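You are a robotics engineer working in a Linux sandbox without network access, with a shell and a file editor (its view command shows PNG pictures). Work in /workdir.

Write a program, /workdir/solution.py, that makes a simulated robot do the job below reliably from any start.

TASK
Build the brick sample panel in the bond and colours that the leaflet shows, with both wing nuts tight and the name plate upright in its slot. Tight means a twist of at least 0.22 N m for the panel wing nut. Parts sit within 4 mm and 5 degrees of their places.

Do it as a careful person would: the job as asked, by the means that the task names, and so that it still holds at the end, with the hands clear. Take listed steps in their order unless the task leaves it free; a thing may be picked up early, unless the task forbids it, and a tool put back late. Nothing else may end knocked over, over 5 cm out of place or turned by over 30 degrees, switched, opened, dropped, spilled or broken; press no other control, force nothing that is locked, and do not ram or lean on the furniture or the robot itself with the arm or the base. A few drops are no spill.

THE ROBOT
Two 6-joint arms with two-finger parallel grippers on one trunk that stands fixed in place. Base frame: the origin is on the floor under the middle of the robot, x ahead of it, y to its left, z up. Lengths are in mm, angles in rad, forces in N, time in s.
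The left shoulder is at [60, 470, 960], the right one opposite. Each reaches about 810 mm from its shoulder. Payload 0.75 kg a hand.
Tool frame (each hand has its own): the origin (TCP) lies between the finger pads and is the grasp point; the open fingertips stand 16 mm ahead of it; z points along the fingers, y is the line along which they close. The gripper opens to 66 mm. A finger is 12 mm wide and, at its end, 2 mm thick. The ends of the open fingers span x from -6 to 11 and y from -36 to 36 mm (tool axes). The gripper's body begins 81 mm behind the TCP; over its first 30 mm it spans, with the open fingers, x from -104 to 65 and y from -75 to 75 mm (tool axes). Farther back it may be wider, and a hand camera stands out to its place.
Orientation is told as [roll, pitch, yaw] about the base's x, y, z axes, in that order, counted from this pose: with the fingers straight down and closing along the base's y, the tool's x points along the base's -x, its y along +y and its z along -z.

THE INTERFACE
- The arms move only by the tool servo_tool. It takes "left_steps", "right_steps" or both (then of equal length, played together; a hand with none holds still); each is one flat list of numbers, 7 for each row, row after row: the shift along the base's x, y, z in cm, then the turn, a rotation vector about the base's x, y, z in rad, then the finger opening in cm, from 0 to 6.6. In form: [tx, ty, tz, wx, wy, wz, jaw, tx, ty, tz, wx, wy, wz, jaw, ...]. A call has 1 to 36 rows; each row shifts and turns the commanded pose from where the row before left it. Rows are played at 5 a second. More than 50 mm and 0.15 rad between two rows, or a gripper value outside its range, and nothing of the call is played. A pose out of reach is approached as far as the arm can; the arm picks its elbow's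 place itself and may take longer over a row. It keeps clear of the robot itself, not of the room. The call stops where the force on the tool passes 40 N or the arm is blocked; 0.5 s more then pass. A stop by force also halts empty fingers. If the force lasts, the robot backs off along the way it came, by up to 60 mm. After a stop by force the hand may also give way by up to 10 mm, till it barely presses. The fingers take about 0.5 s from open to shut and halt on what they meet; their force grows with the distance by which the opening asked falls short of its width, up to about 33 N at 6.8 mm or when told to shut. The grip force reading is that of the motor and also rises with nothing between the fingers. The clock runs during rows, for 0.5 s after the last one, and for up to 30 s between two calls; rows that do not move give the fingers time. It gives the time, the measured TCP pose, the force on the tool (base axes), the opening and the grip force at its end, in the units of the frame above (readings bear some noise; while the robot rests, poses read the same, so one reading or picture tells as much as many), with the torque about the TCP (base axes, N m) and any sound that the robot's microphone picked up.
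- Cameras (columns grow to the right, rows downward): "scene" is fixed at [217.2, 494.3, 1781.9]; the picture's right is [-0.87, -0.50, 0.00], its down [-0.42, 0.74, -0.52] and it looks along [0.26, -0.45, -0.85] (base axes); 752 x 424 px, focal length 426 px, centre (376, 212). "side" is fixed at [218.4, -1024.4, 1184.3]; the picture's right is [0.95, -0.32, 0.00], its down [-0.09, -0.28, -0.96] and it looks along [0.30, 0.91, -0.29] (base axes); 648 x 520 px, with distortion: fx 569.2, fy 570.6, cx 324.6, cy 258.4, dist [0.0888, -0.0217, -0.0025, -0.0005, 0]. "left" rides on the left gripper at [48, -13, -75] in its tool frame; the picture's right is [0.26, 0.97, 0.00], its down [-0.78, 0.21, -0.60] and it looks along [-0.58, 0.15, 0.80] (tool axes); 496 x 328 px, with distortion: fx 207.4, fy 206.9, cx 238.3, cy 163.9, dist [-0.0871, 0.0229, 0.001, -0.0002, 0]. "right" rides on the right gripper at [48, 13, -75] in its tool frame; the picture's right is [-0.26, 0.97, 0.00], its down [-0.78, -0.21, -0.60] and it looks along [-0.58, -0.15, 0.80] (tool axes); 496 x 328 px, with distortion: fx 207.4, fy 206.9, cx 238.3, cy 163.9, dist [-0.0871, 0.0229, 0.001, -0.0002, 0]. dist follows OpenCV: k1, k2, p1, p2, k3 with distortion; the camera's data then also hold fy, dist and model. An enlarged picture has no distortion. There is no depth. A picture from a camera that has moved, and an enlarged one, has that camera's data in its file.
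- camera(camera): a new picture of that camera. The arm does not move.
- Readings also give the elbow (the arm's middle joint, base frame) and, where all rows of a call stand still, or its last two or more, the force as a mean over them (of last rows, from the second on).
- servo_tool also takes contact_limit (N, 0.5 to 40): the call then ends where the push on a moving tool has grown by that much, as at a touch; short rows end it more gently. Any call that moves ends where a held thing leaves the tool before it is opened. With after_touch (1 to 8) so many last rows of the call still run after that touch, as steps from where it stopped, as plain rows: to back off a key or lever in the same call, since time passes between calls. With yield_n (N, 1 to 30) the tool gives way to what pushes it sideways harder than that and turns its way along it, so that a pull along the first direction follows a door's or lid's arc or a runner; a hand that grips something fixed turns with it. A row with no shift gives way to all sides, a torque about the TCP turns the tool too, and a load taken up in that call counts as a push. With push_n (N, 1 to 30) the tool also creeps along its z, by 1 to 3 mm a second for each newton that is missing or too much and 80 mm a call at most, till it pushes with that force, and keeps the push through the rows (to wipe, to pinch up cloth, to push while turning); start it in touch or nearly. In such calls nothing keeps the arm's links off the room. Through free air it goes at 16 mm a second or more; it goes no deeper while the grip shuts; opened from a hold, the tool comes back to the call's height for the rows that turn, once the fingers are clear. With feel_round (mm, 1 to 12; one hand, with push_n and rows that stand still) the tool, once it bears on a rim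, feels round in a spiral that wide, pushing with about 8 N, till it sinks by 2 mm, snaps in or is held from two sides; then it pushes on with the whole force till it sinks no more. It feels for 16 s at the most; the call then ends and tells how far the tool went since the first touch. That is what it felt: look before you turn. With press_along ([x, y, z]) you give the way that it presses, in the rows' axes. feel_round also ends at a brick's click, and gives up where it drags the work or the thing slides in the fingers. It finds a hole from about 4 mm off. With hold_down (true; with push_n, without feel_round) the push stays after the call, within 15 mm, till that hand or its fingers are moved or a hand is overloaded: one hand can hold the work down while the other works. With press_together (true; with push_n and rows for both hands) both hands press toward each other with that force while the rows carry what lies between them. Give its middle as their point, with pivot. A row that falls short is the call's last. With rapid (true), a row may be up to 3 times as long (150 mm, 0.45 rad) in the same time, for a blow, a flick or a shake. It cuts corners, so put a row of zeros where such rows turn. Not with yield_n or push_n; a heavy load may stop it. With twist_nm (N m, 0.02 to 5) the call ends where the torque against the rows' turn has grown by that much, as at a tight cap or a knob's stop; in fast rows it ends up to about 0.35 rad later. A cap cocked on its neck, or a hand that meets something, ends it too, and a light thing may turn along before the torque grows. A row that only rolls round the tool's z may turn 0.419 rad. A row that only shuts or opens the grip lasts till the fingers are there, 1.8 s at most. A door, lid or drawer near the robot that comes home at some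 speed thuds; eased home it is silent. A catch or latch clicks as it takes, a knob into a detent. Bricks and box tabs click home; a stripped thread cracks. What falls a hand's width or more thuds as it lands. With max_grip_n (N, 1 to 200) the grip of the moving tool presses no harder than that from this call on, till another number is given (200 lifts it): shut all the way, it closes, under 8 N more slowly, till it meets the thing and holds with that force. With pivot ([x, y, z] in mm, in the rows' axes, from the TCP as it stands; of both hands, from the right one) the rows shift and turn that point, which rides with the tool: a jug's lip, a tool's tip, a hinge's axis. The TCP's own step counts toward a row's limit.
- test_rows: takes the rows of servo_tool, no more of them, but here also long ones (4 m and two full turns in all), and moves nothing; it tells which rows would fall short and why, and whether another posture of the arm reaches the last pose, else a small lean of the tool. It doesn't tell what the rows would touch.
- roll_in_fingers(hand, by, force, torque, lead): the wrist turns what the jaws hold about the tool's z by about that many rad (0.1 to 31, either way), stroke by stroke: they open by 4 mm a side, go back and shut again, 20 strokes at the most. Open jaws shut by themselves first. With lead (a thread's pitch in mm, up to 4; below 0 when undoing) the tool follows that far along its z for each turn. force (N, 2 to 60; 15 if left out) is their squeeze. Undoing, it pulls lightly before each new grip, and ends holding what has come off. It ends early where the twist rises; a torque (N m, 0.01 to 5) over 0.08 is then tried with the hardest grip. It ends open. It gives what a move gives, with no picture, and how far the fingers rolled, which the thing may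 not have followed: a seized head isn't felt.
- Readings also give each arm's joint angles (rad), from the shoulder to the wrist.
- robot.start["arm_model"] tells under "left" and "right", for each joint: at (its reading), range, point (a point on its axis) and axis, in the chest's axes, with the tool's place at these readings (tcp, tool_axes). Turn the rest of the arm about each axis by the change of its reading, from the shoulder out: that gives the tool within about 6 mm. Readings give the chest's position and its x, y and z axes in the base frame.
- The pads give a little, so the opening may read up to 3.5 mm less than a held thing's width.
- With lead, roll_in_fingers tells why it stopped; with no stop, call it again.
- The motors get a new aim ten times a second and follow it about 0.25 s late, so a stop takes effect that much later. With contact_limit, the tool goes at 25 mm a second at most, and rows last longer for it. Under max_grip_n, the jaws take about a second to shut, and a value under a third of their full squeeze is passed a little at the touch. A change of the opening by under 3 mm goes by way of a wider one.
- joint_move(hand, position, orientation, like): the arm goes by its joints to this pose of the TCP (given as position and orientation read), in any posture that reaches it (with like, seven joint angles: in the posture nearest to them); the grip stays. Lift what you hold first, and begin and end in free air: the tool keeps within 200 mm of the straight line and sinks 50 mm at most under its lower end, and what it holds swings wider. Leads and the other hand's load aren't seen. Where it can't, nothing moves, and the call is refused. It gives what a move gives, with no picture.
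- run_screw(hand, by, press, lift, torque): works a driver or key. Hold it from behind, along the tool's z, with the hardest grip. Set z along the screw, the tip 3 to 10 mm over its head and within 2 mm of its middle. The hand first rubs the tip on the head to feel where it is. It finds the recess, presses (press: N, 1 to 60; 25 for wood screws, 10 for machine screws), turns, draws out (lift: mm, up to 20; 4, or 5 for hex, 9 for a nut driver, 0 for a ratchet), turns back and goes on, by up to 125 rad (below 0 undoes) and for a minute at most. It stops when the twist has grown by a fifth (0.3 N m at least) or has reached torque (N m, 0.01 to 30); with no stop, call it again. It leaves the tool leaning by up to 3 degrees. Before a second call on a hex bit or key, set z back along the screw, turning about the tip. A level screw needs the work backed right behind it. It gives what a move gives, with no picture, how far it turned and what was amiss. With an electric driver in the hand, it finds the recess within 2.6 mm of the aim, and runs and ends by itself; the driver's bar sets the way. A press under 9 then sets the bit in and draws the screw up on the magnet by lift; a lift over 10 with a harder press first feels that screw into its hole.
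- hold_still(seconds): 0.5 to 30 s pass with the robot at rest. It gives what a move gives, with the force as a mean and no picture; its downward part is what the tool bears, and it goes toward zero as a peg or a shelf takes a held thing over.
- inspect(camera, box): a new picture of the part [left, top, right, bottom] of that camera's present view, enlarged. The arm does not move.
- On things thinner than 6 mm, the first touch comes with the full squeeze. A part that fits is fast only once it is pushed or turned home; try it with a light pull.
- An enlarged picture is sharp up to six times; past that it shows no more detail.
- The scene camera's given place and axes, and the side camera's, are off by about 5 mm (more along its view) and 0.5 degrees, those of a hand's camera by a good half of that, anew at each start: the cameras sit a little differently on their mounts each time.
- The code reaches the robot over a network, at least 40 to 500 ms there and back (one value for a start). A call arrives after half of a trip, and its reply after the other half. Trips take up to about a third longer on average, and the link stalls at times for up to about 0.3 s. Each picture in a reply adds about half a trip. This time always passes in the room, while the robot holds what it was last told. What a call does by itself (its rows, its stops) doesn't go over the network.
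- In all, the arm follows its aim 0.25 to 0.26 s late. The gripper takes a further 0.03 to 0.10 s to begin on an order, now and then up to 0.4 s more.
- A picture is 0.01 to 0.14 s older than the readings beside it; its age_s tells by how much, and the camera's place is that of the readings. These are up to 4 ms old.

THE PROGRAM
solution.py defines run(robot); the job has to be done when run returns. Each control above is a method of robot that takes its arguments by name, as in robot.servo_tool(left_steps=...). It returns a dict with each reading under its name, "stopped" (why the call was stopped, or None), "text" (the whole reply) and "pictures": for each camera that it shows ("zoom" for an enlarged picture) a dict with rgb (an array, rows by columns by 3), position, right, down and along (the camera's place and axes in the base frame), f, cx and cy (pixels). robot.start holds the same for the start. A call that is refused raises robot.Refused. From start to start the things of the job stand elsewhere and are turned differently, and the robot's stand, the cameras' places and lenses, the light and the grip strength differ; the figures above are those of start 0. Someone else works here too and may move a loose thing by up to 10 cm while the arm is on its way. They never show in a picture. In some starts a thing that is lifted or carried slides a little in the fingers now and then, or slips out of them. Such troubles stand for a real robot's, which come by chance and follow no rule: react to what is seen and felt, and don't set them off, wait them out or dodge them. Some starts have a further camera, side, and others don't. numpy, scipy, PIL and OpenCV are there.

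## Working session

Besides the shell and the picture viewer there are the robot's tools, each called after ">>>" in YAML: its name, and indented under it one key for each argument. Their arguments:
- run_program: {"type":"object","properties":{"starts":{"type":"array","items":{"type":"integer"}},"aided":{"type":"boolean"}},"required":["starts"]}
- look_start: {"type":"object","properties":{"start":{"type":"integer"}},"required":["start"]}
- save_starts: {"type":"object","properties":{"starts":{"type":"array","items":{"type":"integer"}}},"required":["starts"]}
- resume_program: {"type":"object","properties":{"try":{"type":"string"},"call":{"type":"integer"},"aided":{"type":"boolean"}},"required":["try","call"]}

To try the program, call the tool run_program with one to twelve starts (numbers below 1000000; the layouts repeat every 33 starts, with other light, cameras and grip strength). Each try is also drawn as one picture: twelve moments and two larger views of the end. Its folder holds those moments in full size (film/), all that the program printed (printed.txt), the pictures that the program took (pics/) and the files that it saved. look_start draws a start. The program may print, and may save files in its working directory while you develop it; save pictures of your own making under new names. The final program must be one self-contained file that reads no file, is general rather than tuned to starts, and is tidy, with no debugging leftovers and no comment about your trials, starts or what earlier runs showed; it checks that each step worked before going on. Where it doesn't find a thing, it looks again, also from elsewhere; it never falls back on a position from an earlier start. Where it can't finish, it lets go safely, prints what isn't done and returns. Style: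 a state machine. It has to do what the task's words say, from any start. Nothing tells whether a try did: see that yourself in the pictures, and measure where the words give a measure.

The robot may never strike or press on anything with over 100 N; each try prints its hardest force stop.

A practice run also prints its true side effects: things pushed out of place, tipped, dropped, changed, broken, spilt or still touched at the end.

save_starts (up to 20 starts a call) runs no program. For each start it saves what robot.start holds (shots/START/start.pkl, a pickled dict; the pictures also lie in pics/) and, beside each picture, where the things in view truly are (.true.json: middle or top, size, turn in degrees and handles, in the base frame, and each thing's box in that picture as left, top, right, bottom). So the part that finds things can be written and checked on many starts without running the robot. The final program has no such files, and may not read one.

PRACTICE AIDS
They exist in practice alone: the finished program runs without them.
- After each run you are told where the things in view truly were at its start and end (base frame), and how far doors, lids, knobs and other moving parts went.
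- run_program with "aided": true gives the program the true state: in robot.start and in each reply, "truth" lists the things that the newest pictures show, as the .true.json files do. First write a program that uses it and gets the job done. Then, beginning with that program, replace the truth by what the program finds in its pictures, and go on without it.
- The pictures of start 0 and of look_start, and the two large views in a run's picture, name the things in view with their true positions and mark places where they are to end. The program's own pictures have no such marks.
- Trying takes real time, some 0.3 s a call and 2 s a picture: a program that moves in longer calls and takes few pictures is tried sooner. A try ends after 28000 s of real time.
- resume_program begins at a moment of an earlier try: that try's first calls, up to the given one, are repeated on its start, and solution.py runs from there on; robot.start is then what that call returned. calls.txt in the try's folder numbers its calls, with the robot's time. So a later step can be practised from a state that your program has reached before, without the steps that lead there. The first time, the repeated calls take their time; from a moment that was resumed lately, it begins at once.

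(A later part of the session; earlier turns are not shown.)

```bash
cd /workdir && cat src/30_vision* src/35_search*
```

```text
# Matching the models' edges to a picture
class View:
    """A picture with its lens. Normal coordinates are x / z and y / z in the camera's frame."""
    def __init__(self,picture):
        self.rgb=picture['rgb'].astype(np.float32); self.size=np.array(self.rgb.shape[1::-1])
        self.f=np.array([picture['f'],picture.get('fy',picture['f'])],float)
        self.centre=np.array([picture['cx'],picture['cy']],float)-0.5
        self.distortion=picture.get('dist')
        self.told=frame(axes(picture['along'],np.array(picture['down'])),picture['position'])
        self.low,self.high=(self.normal(np.array([[u,self.centre[1]],[self.centre[0],v]])).diagonal() for u,v in ((0,0),self.size))
    def pixel(self,n):
        if self.distortion is not None:
            k1,k2,p1,p2,k3=self.distortion[:5]; x,y=n[...,0],n[...,1]; r=x*x+y*y; gain=1+r*(k1+r*(k2+r*k3))
            n=np.stack([x*gain+2*p1*x*y+p2*(r+2*x*x),y*gain+p1*(r+2*y*y)+2*p2*x*y],-1)
        return n*self.f+self.centre
    def normal(self,pixels):
        n=(pixels-self.centre)/self.f
        for _ in range(0 if self.distortion is None else 12): n=n+(pixels-self.pixel(n))/self.f
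        return n
    def project(self,eye,points):
        X=(np.asarray(points,float)-eye[:3,3])@eye[:3,:3]
        return self.pixel(np.clip(X[...,:2]/np.maximum(X[...,2:],1e-3),-2,2))
    def rays(self,eye,pixels):
        n=self.normal(np.asarray(pixels,float)); return np.concatenate([n,np.ones(n.shape[:-1]+(1,))],-1)@eye[:3,:3].T
    def inside(self,pixels,margin=0): return ((pixels>=margin)&(pixels<=self.size-1-margin)).all(-1)
    def sample(self,pixels):
        count=pixels.size//2; grid=np.zeros((-(-max(count,1)//1024)*1024,2),np.float32); grid[:count]=pixels.reshape(-1,2)
        colours=cv2.remap(self.rgb,grid.reshape(-1,1024,2),None,cv2.INTER_LINEAR,borderMode=cv2.BORDER_REPLICATE)
        return colours.reshape(-1,3)[:count].reshape(pixels.shape[:-1]+(3,))

def cast(scene,origin,rays):
    """For each ray into a scene of (shape, pose) pairs, of what it hits first: the depth, the paint, the number and how far the face looks up."""
    depth=np.full(len(rays),np.inf,np.float32); paint=np.full(len(rays),PAINT['unknown']); owner=np.full(len(rays),-1); up=np.zeros(len(rays))
    rays=rays.astype(np.float32)
    for number,(shape,T) in enumerate(scene):
        start=((origin-T[:3,3])@T[:3,:3]).astype(np.float32); local=rays@T[:3,:3].astype(np.float32); local[local==0]=1e-9
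        t0,t1=(shape.low-start)/local,(shape.high-start)/local
        near_by=np.nonzero(np.maximum(np.minimum(t0,t1).max(1),0)<np.maximum(t0,t1).min(1))[0]
        if not len(near_by): continue
        planes=shape.planes.reshape(-1,4); slope=local[near_by]@planes[:,:3].T; slope[slope==0]=1e-9
        t=(-(planes[:,:3]@start+planes[:,3])/slope).reshape(len(near_by),-1,MOST_PLANES); slope=slope.reshape(t.shape)
        fronts=np.where(slope<0,t,-np.inf); enter,leave=fronts.max(2),np.where(slope>0,t,np.inf).min(2)
        enter[(enter>leave)|(enter<0)]=np.inf; first=enter.min(1); nearer=first<depth[near_by]; hit=near_by[nearer]; solid=enter.argmin(1)[nearer]
        depth[hit],paint[hit],owner[hit]=first[nearer],shape.paints[solid],number
        up[hit]=shape.planes[solid,fronts[nearer,solid].argmax(1),:3]@T[2,:3]
    return depth,paint,owner,up

def edges_in_view(view,eye,scene,wanted):
    """The wanted things' edges that face the camera, cut to the picture: their table rows and their ends in the camera's frame."""
    table=[]
    for number in wanted:
        shape,T=scene[number]; E,R=shape.edges,T[:3,:3].T
        table.append(np.column_stack([apply(T,E[:,:3]),apply(T,E[:,3:6]),E[:,6:9]@R,E[:,9:12]@R,E[:,12:],np.full(len(E),number),np.arange(len(E))]))
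    table=np.vstack(table); A,B,face1,face2,radius=table[:,:3],table[:,3:6],table[:,6:9],table[:,9:12],table[:,12]
    to_eye=eye[:3,3]-A; across=unit(np.cross(B-A,to_eye)); ridge=unit(face1+face2)
    front1,front2,bar=(face1*to_eye).sum(1)>radius,(face2*to_eye).sum(1)>radius,(face1==face2).all(1)
    outline=across*np.where(bar,1,np.sign((across*ridge).sum(1)))[:,None]
    bulge=np.where((front1&front2&~bar)[:,None],ridge,outline)*radius[:,None]
    A,B=(A+bulge-eye[:3,3])@eye[:3,:3],(B+bulge-eye[:3,3])@eye[:3,:3]
    first,last=np.zeros(len(table)),np.ones(len(table))
    for wall in ([0,0,1,-15],[1,0,-view.low[0],0],[-1,0,view.high[0],0],[0,1,-view.low[1],0],[0,-1,view.high[1],0]):
        a,b=A@wall[:3]+wall[3],B@wall[:3]+wall[3]; t=a/np.where(a==b,1e-9,a-b)
        first=np.where(a<0,np.maximum(first,np.where(b<0,2,t)),first); last=np.where(b<0,np.minimum(last,t),last)
    keep=(front1|front2|bar)&(last>first)&(table[:,13]>0)
    return table[keep],(A+(B-A)*first[:,None])[keep],(A+(B-A)*last[:,None])[keep]

class Pieces:
    """Short visible pieces of the wanted things' edges, with the paints that the models have on their two sides."""
    def __init__(self,view,eye,scene,wanted,length=12):
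        table,A,B=edges_in_view(view,eye,scene,wanted)
        a,b=A[:,:2]/A[:,2:],B[:,:2]/B[:,2:]; size=norm(b-a)*view.f[0]
        count=np.where(size>1.5,np.maximum(1,np.round(size/length)),0).astype(int); e=np.repeat(np.arange(len(table)),count)
        along=(np.arange(len(e))-np.repeat(np.cumsum(count)-count,count)+0.5)/count[e]
        middle=a[e]+(b-a)[e]*along[:,None]; half=(b-a)[e]/count[e,None]*0.4; z=1/((1-along)/A[e,2]+along/B[e,2])
        across=unit(np.column_stack([-half[:,1],half[:,0]])); aside=2*across/view.f[0]
        probes=np.stack([middle-half,middle+half,middle-aside,middle+aside]).reshape(-1,2)
        depth,paint,owner,up=(found.reshape(4,-1) for found in cast(scene,eye[:3,3],np.column_stack([probes,np.ones(len(probes))])@eye[:3,:3].T))
        slack=2+np.abs(z*z*(1/B[e,2]-1/A[e,2]))/count[e]*0.5+0.01*z; foreign=owner[2:]!=table[e,16]
        sides=np.where(table[e,14:15]>=0,table[e,14:16],paint[2:].T).astype(int)
        keep=(depth[:2]>z-slack).all(0)&view.inside(view.pixel(middle),3)&~(sides==PAINT['black']).all(1)
        keep&=~(foreign&((paint[2:]==PAINT['black'])|(depth[2:]<0.9*z-slack-12))).any(0)
        self.view,self.eye,self.middle,self.half,self.across,self.sides=view,eye,middle[keep],half[keep],across[keep],sides[keep]
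        self.up=up[2:].T[keep]
        self.depth,self.owner,self.edge=z[keep],table[e,16][keep].astype(int),table[e,17][keep].astype(int)
        self.weight=(table[e,13]*np.minimum(1,size[e]/count[e]/length)**0.5)[keep]
        self.points=apply(eye,np.column_stack([self.middle,np.ones(len(self.depth))])*self.depth[:,None])
    def __len__(self): return len(self.depth)
    def response(self,centre=np.zeros(3)):
        """By how many pixels each piece moves across itself for a small shift and turn about centre."""
        push=np.column_stack([self.across,-(self.across*self.middle).sum(1)])*self.view.f[0]/self.depth[:,None]@self.eye[:3,:3].T
        return np.hstack([push,np.cross(self.points-centre,push)])
    def steps(self,reach,count):
        """The best fitting steps in colour across each piece: their offsets in pixels and their merits."""
        view=self.view; offsets=np.arange(-reach-4,reach+5)
        across=offsets[:,None,None]*self.across[:,None,None]/view.f[0]
        pixels=view.pixel(self.middle[:,None,None]+across+np.linspace(-1,1,5)[:,None]*self.half[:,None,None])
        profile=view.sample(pixels).mean(2); slope=gaussian_filter1d(profile,0.9,axis=1,order=1); level=gaussian_filter1d(profile,4,axis=1)+15
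        light=(slope*unit(level)).sum(-1); strength=np.sqrt(light**2+9*norm(slope-light[...,None]*unit(level))**2)/norm(level)
        weights=np.array([0.17,1,1]); shades=tints(profile)*weights; seen=shades[:,6:-2]-shades[:,2:-6]
        expected=np.diff(TINTS[self.sides]+SHADE*(1-np.clip(self.up,0,1))[...,None],axis=1)*weights
        unknown=(self.sides==PAINT['unknown']).any(1)&(self.sides!=PAINT['black']).all(1)
        sure=np.where(unknown[:,None],0,np.minimum(norm(expected)/0.15+0.15,1))
        fit=sure*np.clip(1.18*(unit(seen)*unit(expected)).sum(-1)-0.14,0.03,1)+(1-sure)*0.66
        a,b,c=strength[:,3:-5],strength[:,4:-4],strength[:,5:-3]
        peak=(b>a)&(b>=c)&view.inside(pixels[:,4:-4,2],1)
        merit=peak*fit*b*b/(b*b+0.033**2)*(0.55+0.45*np.minimum(b/0.15,1))
        at=offsets[4:-4]+np.clip(0.5*(a-c)/np.minimum(a-2*b+c,-1e-9),-0.5,0.5); best=np.argsort(-merit,axis=1)[:,:count]
        return np.take_along_axis(at,best,1),np.take_along_axis(merit,best,1)

def tints(rgb):
    """A colour as the logarithms of its brightness, of red over green and of green over blue."""
    log=np.log(rgb+10); return np.stack([log.mean(-1),log[...,0]-log[...,1],log[...,1]-log[...,2]],-1)
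def matches(at,merit,moved=0.,width=0.9):
    """How well each piece lies on a step after it has moved."""
    return (merit*np.exp(-0.5*((at-np.asarray(moved)[...,None])/width)**2)).max(-1)
def seek(J,at,merit,weight,count):
    """So many promising values of the unit normal x that moves the pieces by J x, found by random trials."""
    random=np.random.default_rng(0); reach=int(np.abs(at).max())+3; some=random.random(len(J))<250/len(J)
    table=matches(at[some],merit[some],np.arange(-reach,reach+1.)[:,None],2.5); table=(table-table.mean(0))*weight[some]
    def trials(shape,size): return size*random.standard_normal(shape+J.shape[1:])*random.uniform(0.3,1.3,shape+(1,))
    def score(X): return table[np.clip(np.rint(X@J[some].T).astype(int)+reach,0,2*reach),np.arange(some.sum())].sum(-1)
    X=trials((150*count,),1); X=X[np.argsort(-score(X))[:count]]
    for size in (0.3,0.12):
        near=np.vstack([X[None],X+trials((40,count),size)]); X=near[score(near).argmax(0),np.arange(count)]
    return X
def fit(J,at,merit,weight,prior,widths,starts=1):
    """The x, unit normal about prior, that moves the pieces by J x onto steps, and its information matrix."""
    size=J.shape[1]; X=np.zeros((1,size))
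    if starts>1: X=np.vstack([X,seek(J,at,merit,weight,starts-1)])
    for width in widths:
        miss=at-(X@J.T)[:,:,None]; share=merit*np.exp(-0.5*(miss/width)**2); total=share.sum(2)
        gain=weight/(total+0.12)/(width**2+0.3)/3
        information=(J.T*(total*gain)[:,None])@J+np.eye(size)
        X=X+np.linalg.solve(information,(((share*miss).sum(2)*gain)@J+prior-X)[...,None])[...,0]
    best=np.argmax(matches(at,merit,X@J.T,max(widths[-1],0.9))@weight-0.5*norm(X-prior)**2)
    return X[best],information[best]
def agreement(view,eye,scene,number,doubt):
    """How much a picture speaks for one thing of a scene that may move within its doubt, its mean match, and its pose then."""
    T=scene[number][1]; pieces=Pieces(view,eye,scene,[number])
    if len(pieces)<4: return 0.,0.,T
    J=pieces.response()@adjoint(T)*doubt; spread=np.percentile(norm(J),90); at,merit=pieces.steps(int(np.clip(2.5*spread+2,4,30)),5)
    x,_=fit(J,at,merit,pieces.weight,np.zeros(6),[2,1.5,1.2,0.9,0.8],6 if spread>1.5 else 1); move=x*doubt
    match=np.average(matches(at,merit,J@x),weights=pieces.weight)
    return (match-0.22)*pieces.weight.sum()-0.25*x@x,match,T@frame(rotation(move[3:]),move[:3])
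# Searching a picture for a thing that rests somewhere on the table
GRID,TILE,LEVEL=2.5,130,4.
HUES=dict(table=(0,-0.01),buff=(0.03,0.07),brown=(0.15,0.02),red=(0.62,0.12),grey=(-0.09,-0.16),yellow=(0.08,0.3))
class Search:
    """Tries models at all points of a grid between the corners low and high, by the picture's edges as they lie on level planes."""
    def __init__(self,view,eye,low,high):
        self.view,self.eye,self.low=view,eye,np.array(low,float); self.count=((np.array(high)-low)/GRID).astype(int)
        self.edges,self.evidence=functools.cache(self.edges),functools.lru_cache(100)(self.evidence)
    def edges(self,level):
        """The merit and the direction of the edges on one plane, and where the picture covers it."""
        x,y=np.mgrid[-40:self.count[0]+40:0.5,-40:self.count[1]+40:0.5]*GRID+self.low[:,None,None]
        pixels=self.view.project(self.eye,np.dstack([x,y,np.full_like(x,level*LEVEL)]))
        shades=cv2.GaussianBlur(tints(self.view.sample(pixels))*np.float32([1,1.3,1.3]),(0,0),0.9)
        gx,gy=np.gradient(shades,axis=(0,1)); tensor=((gx+1j*gy)[::2,::2]**2).sum(-1); strength=np.abs(tensor)
        return strength/(strength+0.03**2),np.angle(tensor),self.view.inside(pixels[::2,::2],2)
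    def evidence(self,level,direction):
        merit,angle,covered=self.edges(level)
        return np.pad((merit*np.maximum(0,np.cos(angle-direction*np.pi/12))**4-0.2)*covered,100).astype(np.float32)
    def template(self,shape,pose):
        """The visible edge pieces of a model: their planes, doubled directions, offsets in grid steps and weights."""
        sight=pose[:3,3]-self.eye[:3,3]; eye=frame(axes(sight,EX+0.1*EY),self.eye[:3,3]); lens=blank_view(round(norm(sight)/1.3,-1))
        pieces=Pieces(lens,eye,[(shape,pose)],[0],16+shape.high[1]/20); level=np.rint(pieces.points[:,2]/LEVEL)
        rays=[np.column_stack([pieces.middle+k*pieces.half,np.ones(len(pieces))])@eye[:3,:3].T for k in (-1,1)]
        a,b=(eye[:2,3]+ray[:,:2]/ray[:,2:]*(level[:,None]*LEVEL-eye[2,3]) for ray in rays)
        direction=np.rint(np.arctan2(*(b-a).T)*-24/np.pi)%24; edges=shape.edges[pieces.edge]
        used=(pieces.points[:,2]<TABLE_Z+60)|(edges[:,2]==edges[:,5])
        return np.column_stack([level,direction,np.rint(((a+b)/2-pose[:2,3])/GRID)])[used].astype(int).tolist(),pieces.weight[used]
    def candidates(self,shape,poses,count):
        """The count best places of a model that may rest in these poses, each given as at the base frame's origin."""
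        best,which=np.full(self.count,-np.inf,np.float32),np.zeros(self.count,int)
        spans=[np.linspace(0,n,-(-n//TILE)+1).astype(int) for n in self.count]
        for (x0,x1),(y0,y1) in itertools.product(*(zip(ends,ends[1:]) for ends in spans)):
            for number,pose in enumerate(poses):
                score=np.zeros((x1-x0,y1-y0),np.float32)
                for (level,direction,dx,dy),weight in zip(*self.template(shape,self.placed(pose,(x0+x1)/2,(y0+y1)/2))):
                    cv2.scaleAdd(self.evidence(level,direction)[x0+dx+140:x1+dx+140,y0+dy+140:y1+dy+140],weight,score,score)
                which[x0:x1,y0:y1][score>best[x0:x1,y0:y1]]=number; best[x0:x1,y0:y1]=np.maximum(score,best[x0:x1,y0:y1])
        peaks=np.argwhere(best==cv2.dilate(best,np.ones((7,7)))); peaks=peaks[np.argsort(-best[tuple(peaks.T)])[:count]]
        return [self.placed(poses[which[x,y]],x,y) for x,y in peaks]
    def placed(self,pose,x,y): return shifted(pose,np.r_[self.low+np.array([x,y])*GRID,0])

@functools.lru_cache(4)
def blank_view(f): return View(dict(rgb=np.zeros((600,600,1)),f=f,cx=300,cy=300,along=EZ,down=EY,position=np.zeros(3)))
def hue_of(view,eye,scene,number):
    """The name of the hue by which a thing's main paint differs from the table round it; None if too little of either shows."""
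    shape,T=scene[number]; random=np.random.default_rng(0); hues=[]
    own=apply(T,random.uniform(shape.low,shape.high,(400,3))); around=np.r_[T[:2,3],TABLE_Z]+random.normal(0,(70,110,0),(400,3))
    for points,wanted in ((own,shape.paints[0]),(around,PAINT['table'])):
        pixels=view.project(eye,points); _,paint,owner,_=cast(scene,eye[:3,3],points-eye[:3,3])
        colours=view.sample(pixels[(paint==wanted)&view.inside(pixels)&((owner==number%len(scene))|(points is around))])
        if len(colours)<12: return None
        clear=colours[colours.max(1)<250]; hues.append(np.median(tints(clear if len(clear)>12 else colours)[:,1:],0))
    return min(HUES,key=lambda name:norm(hues[0]-hues[1]-HUES[name]))
```

```bash
cd /workdir && cat src/40_world* src/50_hand*
```

```text
# What is known about the room
Fit=collections.namedtuple('Fit','quality weight mean cov matches')
STAGES=(None,[2,1.5,1.2,1,0.8],[1.2,0.9,0.7,0.7])
REOPEN,GAIN,TRUST=0.3,0.02,lambda w,c:1
class Trouble(Exception):
    """A step did not work out."""

class Body:
    """A thing or a camera at an uncertain pose in its parent's frame, or in the base frame if it has no parent."""
    def __init__(self,world,kind,offset,doubt=None,parent=None):
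        self.world,self.kind,self.offset,self.parent=world,kind,offset,parent
        self.slot=None if doubt is None else world.reserve(doubt); self.match=None
    @property
    def shape(self): return shape_of(self.kind)
    @property
    def local(self):
        if self.slot is None: return self.offset
        error=self.world.mean[self.slot]; return self.offset@frame(rotation(error[3:]),error[:3])
    @property
    def pose(self): return self.local if self.parent is None else self.parent.pose@self.local
    def jacobian(self):
        J=np.zeros((6,len(self.world.mean))) if self.parent is None else self.parent.jacobian()
        if self.slot is not None: J[:,self.slot]=adjoint(self.pose)
        return J
    def put(self,pose,doubt,parent=None):
        """Takes the thing to be at this pose in the base frame, and to ride with parent from now on."""
        self.parent,self.offset=parent,pose if parent is None else inverse(parent.pose)@pose
        self.world.forget(self.slot,0,doubt)
    def loosen(self,doubt): self.world.forget(self.slot,1,doubt)

def doubt_of(shift,turn):
    """Standard deviations along and about a body's own axes, given in mm and degrees."""
    return np.r_[np.broadcast_to(shift,3),np.broadcast_to(turn,3)*DEG]
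def lying(shift,turn,pose=np.eye(4)):
    """The doubt of a thing that rests on the table."""
    R=np.abs(pose[:3,:3].T@rz(yaw_of(pose))); return doubt_of(R@(shift,shift,0.15),R@(0.1,0.03,turn))

class World:
    """The robot's last readings and a Kalman filter over the errors of the arms, the cameras and the things."""
    def __init__(self,robot):
        self.robot,self.readings,self.thuds=robot,robot.start,0
        self.mean,self.cov,self.first_doubts,self.things=np.zeros(0),np.zeros((0,0)),np.zeros(0),[]
        self.lenses={name:View(picture) for name,picture in robot.start['pictures'].items()}
        self.add('platform',np.eye(4),None); self.table,self.base=self.add('table',place(645,0,TABLE_Z),None),None
        self.hands={name:Hand(self,name) for name in SIDE}
        self.cameras={name:self.hands[name].camera if name in SIDE else Body(self,'camera',lens.told,doubt_of((5,5,8),0.5)) for name,lens in self.lenses.items()}
    def call(self,control,**arguments):
        reply=getattr(self.robot,control)(**arguments)
        if 'left_position' in reply: self.readings=reply
        self.thuds+='thud' in reply['text']
        dbg.called(self,control,arguments,reply)
        return reply
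    def reserve(self,doubt):
        slot=slice(len(self.mean),len(self.mean)+len(doubt))
        self.mean,self.cov=np.pad(self.mean,(0,len(doubt))),np.pad(self.cov,(0,len(doubt)))
        self.forget(slot,0,doubt); self.first_doubts=np.r_[self.first_doubts,doubt]
        return slot
    def forget(self,slot,keep,doubt):
        self.mean[slot]*=keep; self.cov[slot]*=keep; self.cov[:,slot]*=keep; self.cov[slot,slot]+=np.diag(np.square(doubt))
    def add(self,kind,pose,doubt,parent=None):
        self.things.append(Body(self,kind,pose,doubt,parent)); return self.things[-1]
    def add_seen(self,kind,pose,name,view):
        """Adds a thing that was found on the table in a picture; its place errs as that camera's does."""
        thing=self.add(kind,pose,lying(2,min(8,120/shape_of(kind).high[1]),pose)); camera=self.cameras[name]
        response=Pieces(view,camera.pose,[(thing.shape,pose)],[0]).response(); free=np.kron(np.eye(2),pose[:3,:3].T)[:,[0,1,5]]
        carry=np.eye(len(self.mean)); carry[thing.slot]+=free@np.linalg.lstsq(response@adjoint(pose)@free,response@camera.jacobian(),rcond=1e-4)[0]
        self.cov=carry@self.cov@carry.T
        return thing
    def bodies(self): return self.things+[part for hand in self.hands.values() for part in hand.parts()]
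    def scene(self): return [(body.shape,body.pose) for body in self.bodies()]
    def picture(self,name,at=None,span=None):
        """A camera's picture; given a point and a span in mm, it is enlarged to about that much around the point."""
        lens,eye=self.lenses[name],self.cameras[name].pose
        zoom=1 if at is None else min(6,lens.size[1]*norm(at-eye[:3,3])/lens.f[1]/span)
        if zoom<1.2: return View(self.call('camera',camera=name)['pictures'][name])
        half=lens.size/zoom/2; middle=np.clip(lens.project(eye,at),half,lens.size-half)
        return View(self.call('inspect',camera=name,box=[int(v) for v in np.r_[middle-half,middle+half]])['pictures']['zoom'])
    def mosaic(self,corners,grain):
        """The scene camera's view of the space within these corners, pieced together from enlarged pictures, at grain mm a pixel."""
        lens,eye=self.lenses['scene'],self.cameras['scene'].pose; pixels=lens.project(eye,corners)
        low,high=np.clip([pixels.min(0),pixels.max(0)],0,lens.size).astype(int)
        zoom=np.clip(norm(np.mean(corners,0)-eye[:3,3])/lens.f[1]/grain,1,6); tile=(lens.size/zoom).astype(int)
        whole=View(dict(self.robot.start['pictures']['scene'],dist=None,rgb=np.zeros((*((high-low)*zoom).astype(int)[::-1],3)),
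            f=lens.f[0]*zoom,fy=lens.f[0]*zoom,cx=(lens.centre[0]+0.5-low[0])*zoom,cy=(lens.centre[1]+0.5-low[1])*zoom))
        for corner in itertools.product(*(range(a,b,size-4) for a,b,size in zip(low,high,tile))):
            corner=np.clip(np.array(corner)-2,0,lens.size-tile)
            part=View(self.call('inspect',camera='scene',box=[int(v) for v in np.r_[corner,corner+tile]])['pictures']['zoom'])
            scale=whole.f/part.f; warp=np.column_stack([np.diag(scale),whole.centre-scale*part.centre])
            cv2.warpAffine(part.rgb,warp,whole.size.tolist(),whole.rgb,cv2.INTER_LINEAR,cv2.BORDER_TRANSPARENT)
        return whole
    def look(self,name,at=None,span=None):
        view=self.picture(name,at,span); self.learn(name,view); return view
    def align(self,camera,view,wanted,cov):
        """Fits the errors, which have this covariance about the filter's mean, to a picture; the filter stays as it is."""
        bodies,start,root=self.bodies(),self.mean,np.linalg.cholesky(cov+1e-13*np.eye(len(cov))); x=np.zeros(len(start))
        for widths in STAGES:
            pieces=Pieces(view,camera.pose,self.scene(),wanted)
            if len(pieces)<6:
                self.mean=start
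                return Fit(0.,0.,start,cov,{})
            response,J,eye=pieces.response(),np.zeros((len(pieces),len(x))),camera.jacobian()
            for i in set(pieces.owner): J[pieces.owner==i]=response[pieces.owner==i]@((bodies[i].jacobian()-eye)@root)
            if widths is None:
                spread=np.percentile(norm(J),90); at,merit=pieces.steps(int(np.clip(2.5*spread+3,6,50)),8)
                main=np.linalg.svd(J,full_matrices=False)[2][:18]
                step=fit(J@main.T,at,merit,pieces.weight,np.zeros(len(main)),[2.5,2.5,2,2,1.6,1.3,1],20 if spread>2.5 else 4)[0]@main
            else:
                at,merit=pieces.steps(6,3); step,information=fit(J,at,merit,pieces.weight,-x,widths)
            x=x+step; self.mean=start+root@x
        match=matches(at,merit,J@step); cov=root@np.linalg.solve(np.eye(len(x))+TRUST(self,camera)*(information-np.eye(len(x))),root.T); mean,self.mean=self.mean,start
        own={i:pieces.owner==i for i in set(pieces.owner) if (pieces.owner==i).sum()>=6}; dbg.fitted(len(pieces),norm(x))
        return Fit(np.average(match,weights=pieces.weight),pieces.weight.sum(),mean,(cov+cov.T)/2,{bodies[i]:np.average(match[mask],weights=pieces.weight[mask]) for i,mask in own.items()})
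    def learn(self,name,view,only=None,least_quality=0.25):
        """Corrects the filter by a picture and notes in each thing's match how well it lies on the picture's edges.
        If the picture fits clearly better with renewed doubt about the camera and its arm, the filter had been too sure."""
        camera,start=self.cameras[name],self.mean
        for hand in self.hands.values(): hand.drift()
        for thing in self.things:
            if thing.slot is not None: thing.loosen(doubt_of(0.05,0.01))
        wanted=[i for i,body in enumerate(self.bodies()) if (body in only if only else not body.kind.startswith('finger') or body.parent.free())]
        best=self.align(camera,view,wanted,self.cov)
        if not only and best.weight and best.quality<0.6 and REOPEN:
            other=self.align(camera,view,wanted,self.cov+np.diag(np.square(REOPEN*self.first_doubts*camera.jacobian().any(0))))
            if other.quality>best.quality+GAIN+3/best.weight: dbg.say('REOPENED',name,best.quality,other.quality); best=other
        if best.quality>=least_quality: self.mean,self.cov=best.mean,best.cov
        for thing in self.things: thing.match=best.matches.get(thing) if best.quality>=least_quality else None
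        dbg.learnt(self,name,view,start,best.quality)
        return best.quality
    def locate(self,thing,poses,doubt,views):
        """Takes a thing to be near that pose which the pictures, given by their cameras' names, bear out best; the first is its own."""
        number,scene,scores=self.things.index(thing),self.scene(),[]
        for pose in poses:
            scene[number]=thing.shape,pose
            scores.append(sum(agreement(view,self.cameras[name].pose,scene,number,doubt)[0] for name,view in views.items()))
        if max(scores)>scores[0]+1.5: thing.put(poses[np.argmax(scores)],doubt,thing.parent); dbg.say('RELOCATED',np.argmax(scores),np.array(scores))
        else: thing.loosen(doubt)
        seen=[]
        for name,view in views.items(): self.learn(name,view); seen.append(thing.match or 0)
        thing.match=max(seen); dbg.say('located',thing.kind,np.array(seen)*10)
    def obstacles(self,ignore,berth=0.):
        """The planes of the solids of all things but these; the parts that are built in count as larger by the berth."""
        def planes(thing): return thing.shape.bounds@inverse(thing.pose)-[0,0,0,berth*(thing.parent is self.base and thing is not self.table)]
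        return np.vstack([planes(thing) for thing in self.things if thing not in ignore]).astype(np.float32)
# An arm with its gripper
ARM_DOUBT=DEG*np.r_[1.1,0.7,0.9,2.5,1.6,3.5,0.03,0.08,0.3,0.4,0.4,0.25,0.25,0.25]
POSTURE_DOUBT=DEG*np.array([0.07,0.09,0.11,0.2,0.2,0.25])
OPEN,SHOULDER_LIFTS=66.,11.9
DROOP=np.array([0,0.0029,0.0011,0.01,0.008,0.008])
SAG=np.array([0,0.006,0.005,0.025,0.012,0.02])
STICKING=np.array([0.0021,0.002,0.0015,0.0025,0.004,0.002])
STICKING_PER_NM=np.array([0,0.0018,0.0013,0.005,0.002,0])
JOINT_MARGIN=np.array([0,0.03,0.09,0.1,0.1,0.1])
LEVERS,TURN_COSTS=np.array([700,700,500,250,280,200]),np.array([600,600,450,270,270,250])
LIMBS=np.vstack([np.linspace([1,0,0],[0,1,0],5)[2:],np.linspace([0,1,0],[0,0,1],9)[1:]])
def room_between(balls,others):
    """The least distance between two sets of balls."""
    squares=(balls[:,:3]**2).sum(1)[:,None]+(others[:,:3]**2).sum(1)-2*balls[:,:3]@others[:,:3].T
    return (np.sqrt(np.abs(squares))-balls[:,3:]-others[:,3]).min()

class Hand:
    """Moves are given as true tool poses; the joints' errors and their friction are allowed for here."""
    def __init__(self,world,name):
        self.world,self.name,self.side=world,name,SIDE[name]
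        self.stand=Body(world,'stand',np.eye(4),doubt_of(1,0.08)); self.stand.offset=frame(p=shoulder(self.side))
        self.slot=world.reserve(np.r_[ARM_DOUBT,POSTURE_DOUBT])
        self.camera=Body(world,'camera',camera_mount(self.side),doubt_of(2.7,0.28),self)
        self.fingers=[Body(world,'finger '+sign,np.eye(4),None,self) for sign in '-+']; self.body=Body(world,'gripper',np.eye(4),None,self)
        self.load,self.jaw,self.aim,self.seen_at=0.,OPEN,self.q,self.q
        self.lag=np.tile([0.,1.,1.,1.],(6,1)); self.lag_cov=np.tile(np.diag([0.002,0.2,0.3,0.2])**2,(6,1,1)); self.known=None
    def reading(self,key): return self.world.readings[self.name+'_'+key]
    @property
    def q(self): return np.delete(np.array(self.reading('joint angles'),float),2)
    @property
    def wrist(self): return 1 if self.reading('joint angles')[5]>0 else -1
    @property
    def gap(self): return self.reading('finger_gap')
    @property
    def held(self): return next((thing for thing in self.world.things if thing.parent is self),None)
    def free(self): return self.held is None and abs(self.gap-self.jaw)<1
    def error_terms(self,q):
        """The joints' errors are offsets, give under load, play and a part that changes with the posture."""
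        torque=gravity(self.side,q,self.load)
        return np.hstack([np.eye(6),np.diag(torque-[0,7.5,3.8,0,0,0])[:,1:],np.diag(np.tanh(torque/0.05))[:,3:],np.eye(6)])
    def pose_at(self,q):
        return self.stand.pose@shifted(chain(self.side,q+self.error_terms(q)@self.world.mean[self.slot])[0],-shoulder(self.side))
    @property
    def pose(self):
        key=(self.world.readings['time'],self.load,self.world.mean[self.stand.slot.start:self.slot.stop].tobytes())
        if self.known is None or self.known[0]!=key: self.known=key,self.pose_at(self.q)
        return self.known[1]
    def jacobian(self):
        terms=self.error_terms(self.q); _,directions,points=chain(self.side,self.q+terms@self.world.mean[self.slot])
        J=self.stand.jacobian(); J[:,self.slot]=np.hstack([np.cross(points,directions),directions]).T@terms
        return J
    def drift(self):
        """Lets the part of the errors that changes with the posture fade after a move."""
        moved=np.abs(self.q-self.seen_at).max(); keep=np.exp(-moved/0.3); self.seen_at=self.q
        self.world.forget(slice(self.slot.stop-6,self.slot.stop),keep,np.sqrt(POSTURE_DOUBT**2*(1-keep**2)+(0.04*DEG)**2*(moved>0)))
    def parts(self):
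        for finger,k in zip(self.fingers,(-1,1)): finger.offset=frame(p=k*self.gap/2*EY)
        points=chain(self.side,self.q)[2]
        limbs=[Body(self.world,'limb',frame(axes(b-a,np.cross(b-a,EZ)+1e-6*EY),a)) for a,b in (points[1:3],points[2:4])]
        return self.fingers+[self.body]+limbs
    def joints_for(self,T):
        """The joint readings at which the tool is truly at T, or None if it cannot get there."""
        nominal=shifted(inverse(self.stand.pose)@T,shoulder(self.side)); exact=joint_angles(self.side,nominal,self.wrist)
        if np.isnan(exact).any(): return None
        q=exact-self.error_terms(exact)@self.world.mean[self.slot]; q=exact-self.error_terms(q)@self.world.mean[self.slot]
        return q if self.allows(q) else None
    def allows(self,q,margin=0): return (q>JOINT_LOW[self.wrist]+margin).all() and (q<JOINT_HIGH[self.wrist]-margin).all()
    def filling(self,gap=None,bare=False):
        """A function from the joint readings to balls (x, y, z, radius) that fill the arm and, unless bare, what it holds."""
        held=None if bare else self.held; gap=self.gap if held is not None else self.jaw if gap is None else gap
        own=[self.body.shape.balls]+[finger.shape.balls+[0,k*gap/2,0,0] for finger,k in zip(self.fingers,(-1,1))]
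        if held is not None: own.append(np.column_stack([apply(held.local,held.shape.balls[:,:3]),held.shape.balls[:,3]]))
        own=np.vstack(own); radii=np.r_[own[:,3],np.full(len(LIMBS),35)]; errors=self.error_terms(self.q)@self.world.mean[self.slot]
        def balls(q):
            T,_,points=chain(self.side,q+errors)
            return np.column_stack([np.vstack([apply(T,own[:,:3]),LIMBS@points[1:4]]),radii]).astype(np.float32)
        return balls
    def clearance(self,gap=None,ignore=(),alone=False,berth=0.):
        """A function from the joint readings to the room around the arm; alone leaves out the other arm and what is held."""
        planes,balls=self.world.obstacles([self.held,*ignore],berth),self.filling(gap,alone); other=self.other.filling()(self.other.q)
        normals,offsets=planes[:,:,:3].transpose(1,0,2).reshape(-1,3),planes[:,:,3].T.reshape(-1,1)
        def room(q):
            own=balls(q); outside=(normals@own[:,:3].T+offsets).reshape(MOST_PLANES,-1,len(own)).max(0)
            return min((outside-own[:,3]).min(),np.inf if alone else room_between(own,other))
        return room
    def room_at(self,poses,gap,ignore=(),margin=1.,berth=0.):
        """The least room around the bare arm at these tool poses; -inf if one is not well within reach."""
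        qs=[]
        for T in poses:
            q=self.joints_for(T)
            if q is None or not self.allows(q,margin*JOINT_MARGIN) or qs and np.abs(q-qs[-1]).max()>2: return -np.inf
            qs.append(q)
        return min(map(self.clearance(gap,ignore,True,berth),qs))
    @property
    def other(self): return self.world.hands['right' if self.side>0 else 'left']
    def lag_terms(self,q):
        """What makes a joint trail its aim: an offset, the arm's weight, the load and the friction."""
        own,loaded=gravity(self.side,q,0),gravity(self.side,q,self.load)
        return np.column_stack([np.ones(6),-DROOP*own,-SAG*(loaded-own),STICKING+STICKING_PER_NM*np.abs(loaded)])
    def friction(self,q):
        """How far each joint's aim must lead it: a part that holds the weight and a part for the direction."""
        terms=self.lag_terms(q)*self.lag; return terms[:,:3].sum(1),terms[:,3]
    def liftable(self,qs):
        """Far out with a heavy load the shoulder holds but does not lift; the other joints make up for a little of that."""
        last=self.q
        for q in qs:
            if 0<last[1]-q[1]<0.08 and gravity(self.side,last,self.load)[1]>SHOULDER_LIFTS:
                wanted,q=chain(self.side,q)[0]@self.held.local,np.r_[q[0],last[1],q[2:]]
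                for _ in range(3):
                    T,directions,points=chain(self.side,q); T=T@self.held.local
                    J=np.hstack([np.cross(directions,T[:3,3]-points),120*directions]).T*[1,0,1,1,1,1]
                    q=q+np.linalg.lstsq(J,difference(T,wanted)*np.repeat([1,120],3),rcond=None)[0]
                q[2]=max(q[2],JOINT_LOW[1][2])
            last=q
            yield q
    def aims(self,qs):
        """The aims that take the joints through these readings against their friction, and the joints' last directions."""
        aims,last,direction=[],self.q,None
        for q in qs:
            hold,stick=self.friction(q)
            if direction is None: direction=np.clip((self.aim-last-hold)/stick,-0.5,0.5)
            moving=np.abs(q-last)>0.0012; direction=np.where(moving,np.sign(q-last),direction)
            if not aims: aims.append(last+hold+0.8*direction*stick)
            last=np.where(moving,q,last); aims.append(last+hold+direction*stick)
        return aims,direction
    def rows(self,aims,jaws):
        rows,A=[],chain(self.side,self.aim)[0]
        for aim,jaw in zip(aims,jaws):
            B=chain(self.side,aim)[0]; d=difference(A,B); count=int(max(1,np.ceil(norm(d[:3])/49.5),np.ceil(norm(d[3:])/0.149))); A=B
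            rows+=[[float(v) for v in np.r_[d[:3]/10/count,d[3:]/count,np.clip(jaw,0,OPEN)/10]]]*count
        return rows
    def send(self,aims,jaws,**options):
        """Plays aims; returns why the robot stopped or fell short, or None."""
        rows=self.rows(aims,jaws); self.aim,self.jaw=aims[-1],jaws[-1]
        for first in range(0,len(rows),36):
            reply=self.world.call('servo_tool',**{self.name+'_steps':sum(rows[first:first+36],[])},**options)
            why=reply['stopped'] or next((key for key in reply if 'out of reach' in key),None)
            if why:
                self.take_over(); self.other.take_over()
                return why
        return None
    def play(self,qs,jaw=None,touch=False,landing=False,**options):
        """Takes the joints through these readings; unless the tool is to touch something, the result teaches the friction."""
        start=self.q; aims,direction=self.aims(qs if landing else list(self.liftable(qs))); jaws=np.broadcast_to(self.jaw if jaw is None else jaw,len(qs))
        why=self.send(aims,np.r_[self.jaw if np.ndim(jaw) else jaws[0],jaws],**options)
        dbg.played(self,start,qs,direction,touch,why)
        if why and 'force' in why and not touch: raise Trouble(f'the {self.name} hand has met something')
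        if not why and not touch: self.learn_friction(start,direction)
        return why
    def learn_friction(self,start,direction):
        terms=self.lag_terms(self.q); terms[:,3]*=direction; miss=self.aim-self.q-(terms*self.lag).sum(1)
        self.lag_cov+=np.diag([0.0004+0.001*min(1,np.abs(self.q-start).max()),0.005,0.01,0.01])**2
        for j in np.nonzero(np.abs(direction)==1)[0]:
            if abs(self.q[j]-start[j])>0.001 or miss[j]*direction[j]>0:
                P=self.lag_cov[j]; gain=P@terms[j]/(terms[j]@P@terms[j]+0.002**2)
                self.lag[j]+=gain*np.clip(miss[j],-0.012,0.012); self.lag_cov[j]=P-np.outer(gain,terms[j]@P)
    def path(self,poses,step=30,turn=0.12):
        """Joint readings along straight lines through these poses."""
        qs,A=[self.q],self.pose
        for B in poses:
            for T in between(A,B,step,turn):
                q=self.joints_for(T)
                if q is None or np.abs(q-qs[-1]).max()>1.5: raise Trouble(f'the {self.name} hand cannot reach a pose')
                qs+=list(np.linspace(qs[-1],q,int(np.abs(q-qs[-1]).max()/0.2)+2)[1:])
            A=B
        return qs[1:]
    def move(self,*poses,step=30,turn=0.12,**options): return self.play(self.path(poses,step,turn),**options)
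    def sweep(self,corners,step):
        """Rows along straight lines in joint space, with a soft start and end."""
        marks=[0.]
        for a,b in zip(corners,corners[1:]):
            shift,turn=2*norm(difference(chain(self.side,0.75*a+0.25*b)[0],chain(self.side,0.25*a+0.75*b)[0]).reshape(2,3))
            marks.append(marks[-1]+max(np.abs(b-a).max()/0.17,shift/step,turn/0.135,1e-3))
        t=np.cumsum(np.r_[0.5,np.ones(int(marks[-1])),0.5]); t*=marks[-1]/t[-1]
        return list(np.column_stack([np.interp(t,marks,angles) for angles in np.array(corners).T]))
    def waypoints(self,start,goal):
        """Postures beside both ends, and then along the direct way with the tool raised, drawn back or moved toward its home."""
        for q,x,y,z,size in itertools.product((start,goal),(-1,0),(-1,0,1),(0,1),(45,120)):
            if x or y or z: yield self.joints_for(shifted(self.pose_at(q),size*np.array([x,y,z])))
        random=np.random.default_rng(1)
        while True:
            T=self.pose_at(start+(goal-start)*np.clip(random.uniform(-0.4,1.4),0,1)); size=25+330*random.random()**2
            shift=random.uniform([-0.9,-0.6,-0.2],[0.3,0.6,1])*size+random.choice([0,0,random.random()])*(home(self)-T)[:3,3]
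            yield self.joints_for(shifted(T,shift) if random.random()<0.85 else back(T,size))
    def route(self,goal,gap=None,ignore=()):
        """The corners of a short clear way to these joint readings, or None. Near its ends it may be as tight as they are."""
        room=self.clearance(gap,ignore); ends=[(chain(self.side,q)[0][:3,3],room(q)) for q in (self.q,goal)]
        def spare(q):
            here=chain(self.side,q)[0][:3,3]
            return room(q)-min(22,*(tight-2+0.15*math.dist(here,tip) for tip,tight in ends))
        def clear(a,b):
            length,unseen=np.abs(b-a)@LEVERS,[(0.,1.)]
            for low,high in unseen:
                if (high-low)*length>10:
                    middle=(low+high)/2; left=spare(a+(b-a)*middle); sure=(left+2)/length
                    if left<0: return False
                    unseen+=[(low,middle-sure),(middle+sure,high)]
            return True
        if clear(self.q,goal): return [self.q,goal]
        nodes,checked,waypoints=[self.q,goal],{(0,1):False},self.waypoints(self.q,goal)
        for count in (60,200):
            nodes+=[q for q in itertools.islice(waypoints,count) if q is not None and spare(q)>0]
            costs=cdist(nodes*TURN_COSTS[None],nodes*TURN_COSTS[None])+60
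            for leg in (leg for leg in checked if not checked[leg]): costs[leg]=costs[leg[::-1]]=0
            for _ in range(5*count):
                before,way=dijkstra(costs,indices=1,return_predecessors=True)[1],[0]
                if before[0]<0: break
                while way[-1]!=1: way.append(before[way[-1]])
                for leg in zip(way,way[1:]):
                    if leg not in checked: checked[leg]=clear(nodes[leg[0]],nodes[leg[1]])
                    if not checked[leg]:
                        costs[leg]=costs[leg[::-1]]=0; break
                else: return [nodes[number] for number in way]
        return None
    def travel(self,T,jaw=None,step=45,ignore=()):
        """Goes to a pose by a clear way; if there is none, the other hand, unless it holds something, goes home first."""
        goal=self.joints_for(T)
        if goal is None: raise Trouble(f'the {self.name} hand cannot reach a pose')
        corners=self.route(goal,jaw,ignore)
        if corners is None and self.other.held is None and not at_home(self.other):
            self.other.follow(self.other.route(self.other.joints_for(home(self.other))),None,step); corners=self.route(goal,jaw,ignore)
        self.follow(corners,jaw,step)
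    def follow(self,corners,jaw,step):
        if corners is None: raise Trouble(f'the {self.name} hand finds no clear way')
        why=self.play(self.sweep(corners,step),jaw)
        if why: raise Trouble(why)
        if self.load>0.1: self.come_to_rest()
        elif norm(self.pose[:3,3]-self.pose_at(corners[-1])[:3,3])>9: dbg.say('RESYNC',self.name); self.take_over(); self.play(corners[-1:])
    def come_to_rest(self):
        for _ in range(5):
            before=self.pose[:3,3]; self.world.call('hold_still',seconds=0.5)
            if norm(self.pose[:3,3]-before)<1: return
    def settle(self,target,points=((0,0,0),),tolerance=1.,tries=4):
        """Corrects the tool till these points of its frame lie within tolerance of where the target pose has them."""
        for _ in range(tries):
            if (np.abs(apply(self.pose,points)-apply(target,points))<=tolerance).all(): return True
            self.move(target)
        return (np.abs(apply(self.pose,points)-apply(target,points))<=tolerance).all()
    def grip(self,jaw,rows=1,**options): return self.send([self.aim]*rows,[jaw]*rows,**options)
    def take_over(self):
        """Makes the robot's commanded pose known, by a joint move to the aims that hold the tool where it is."""
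        self.aim=self.q+self.friction(self.q)[0]; T=chain(self.side,self.aim)[0]; angles=Rotation.from_matrix(T[:3,:3]@DOWN).as_euler('xyz')
        try: self.world.call('joint_move',hand=self.name,position=T[:3,3].tolist(),orientation=angles.tolist(),like=np.insert(self.aim,2,0).tolist())
        except self.world.robot.Refused: self.aim=self.q
```

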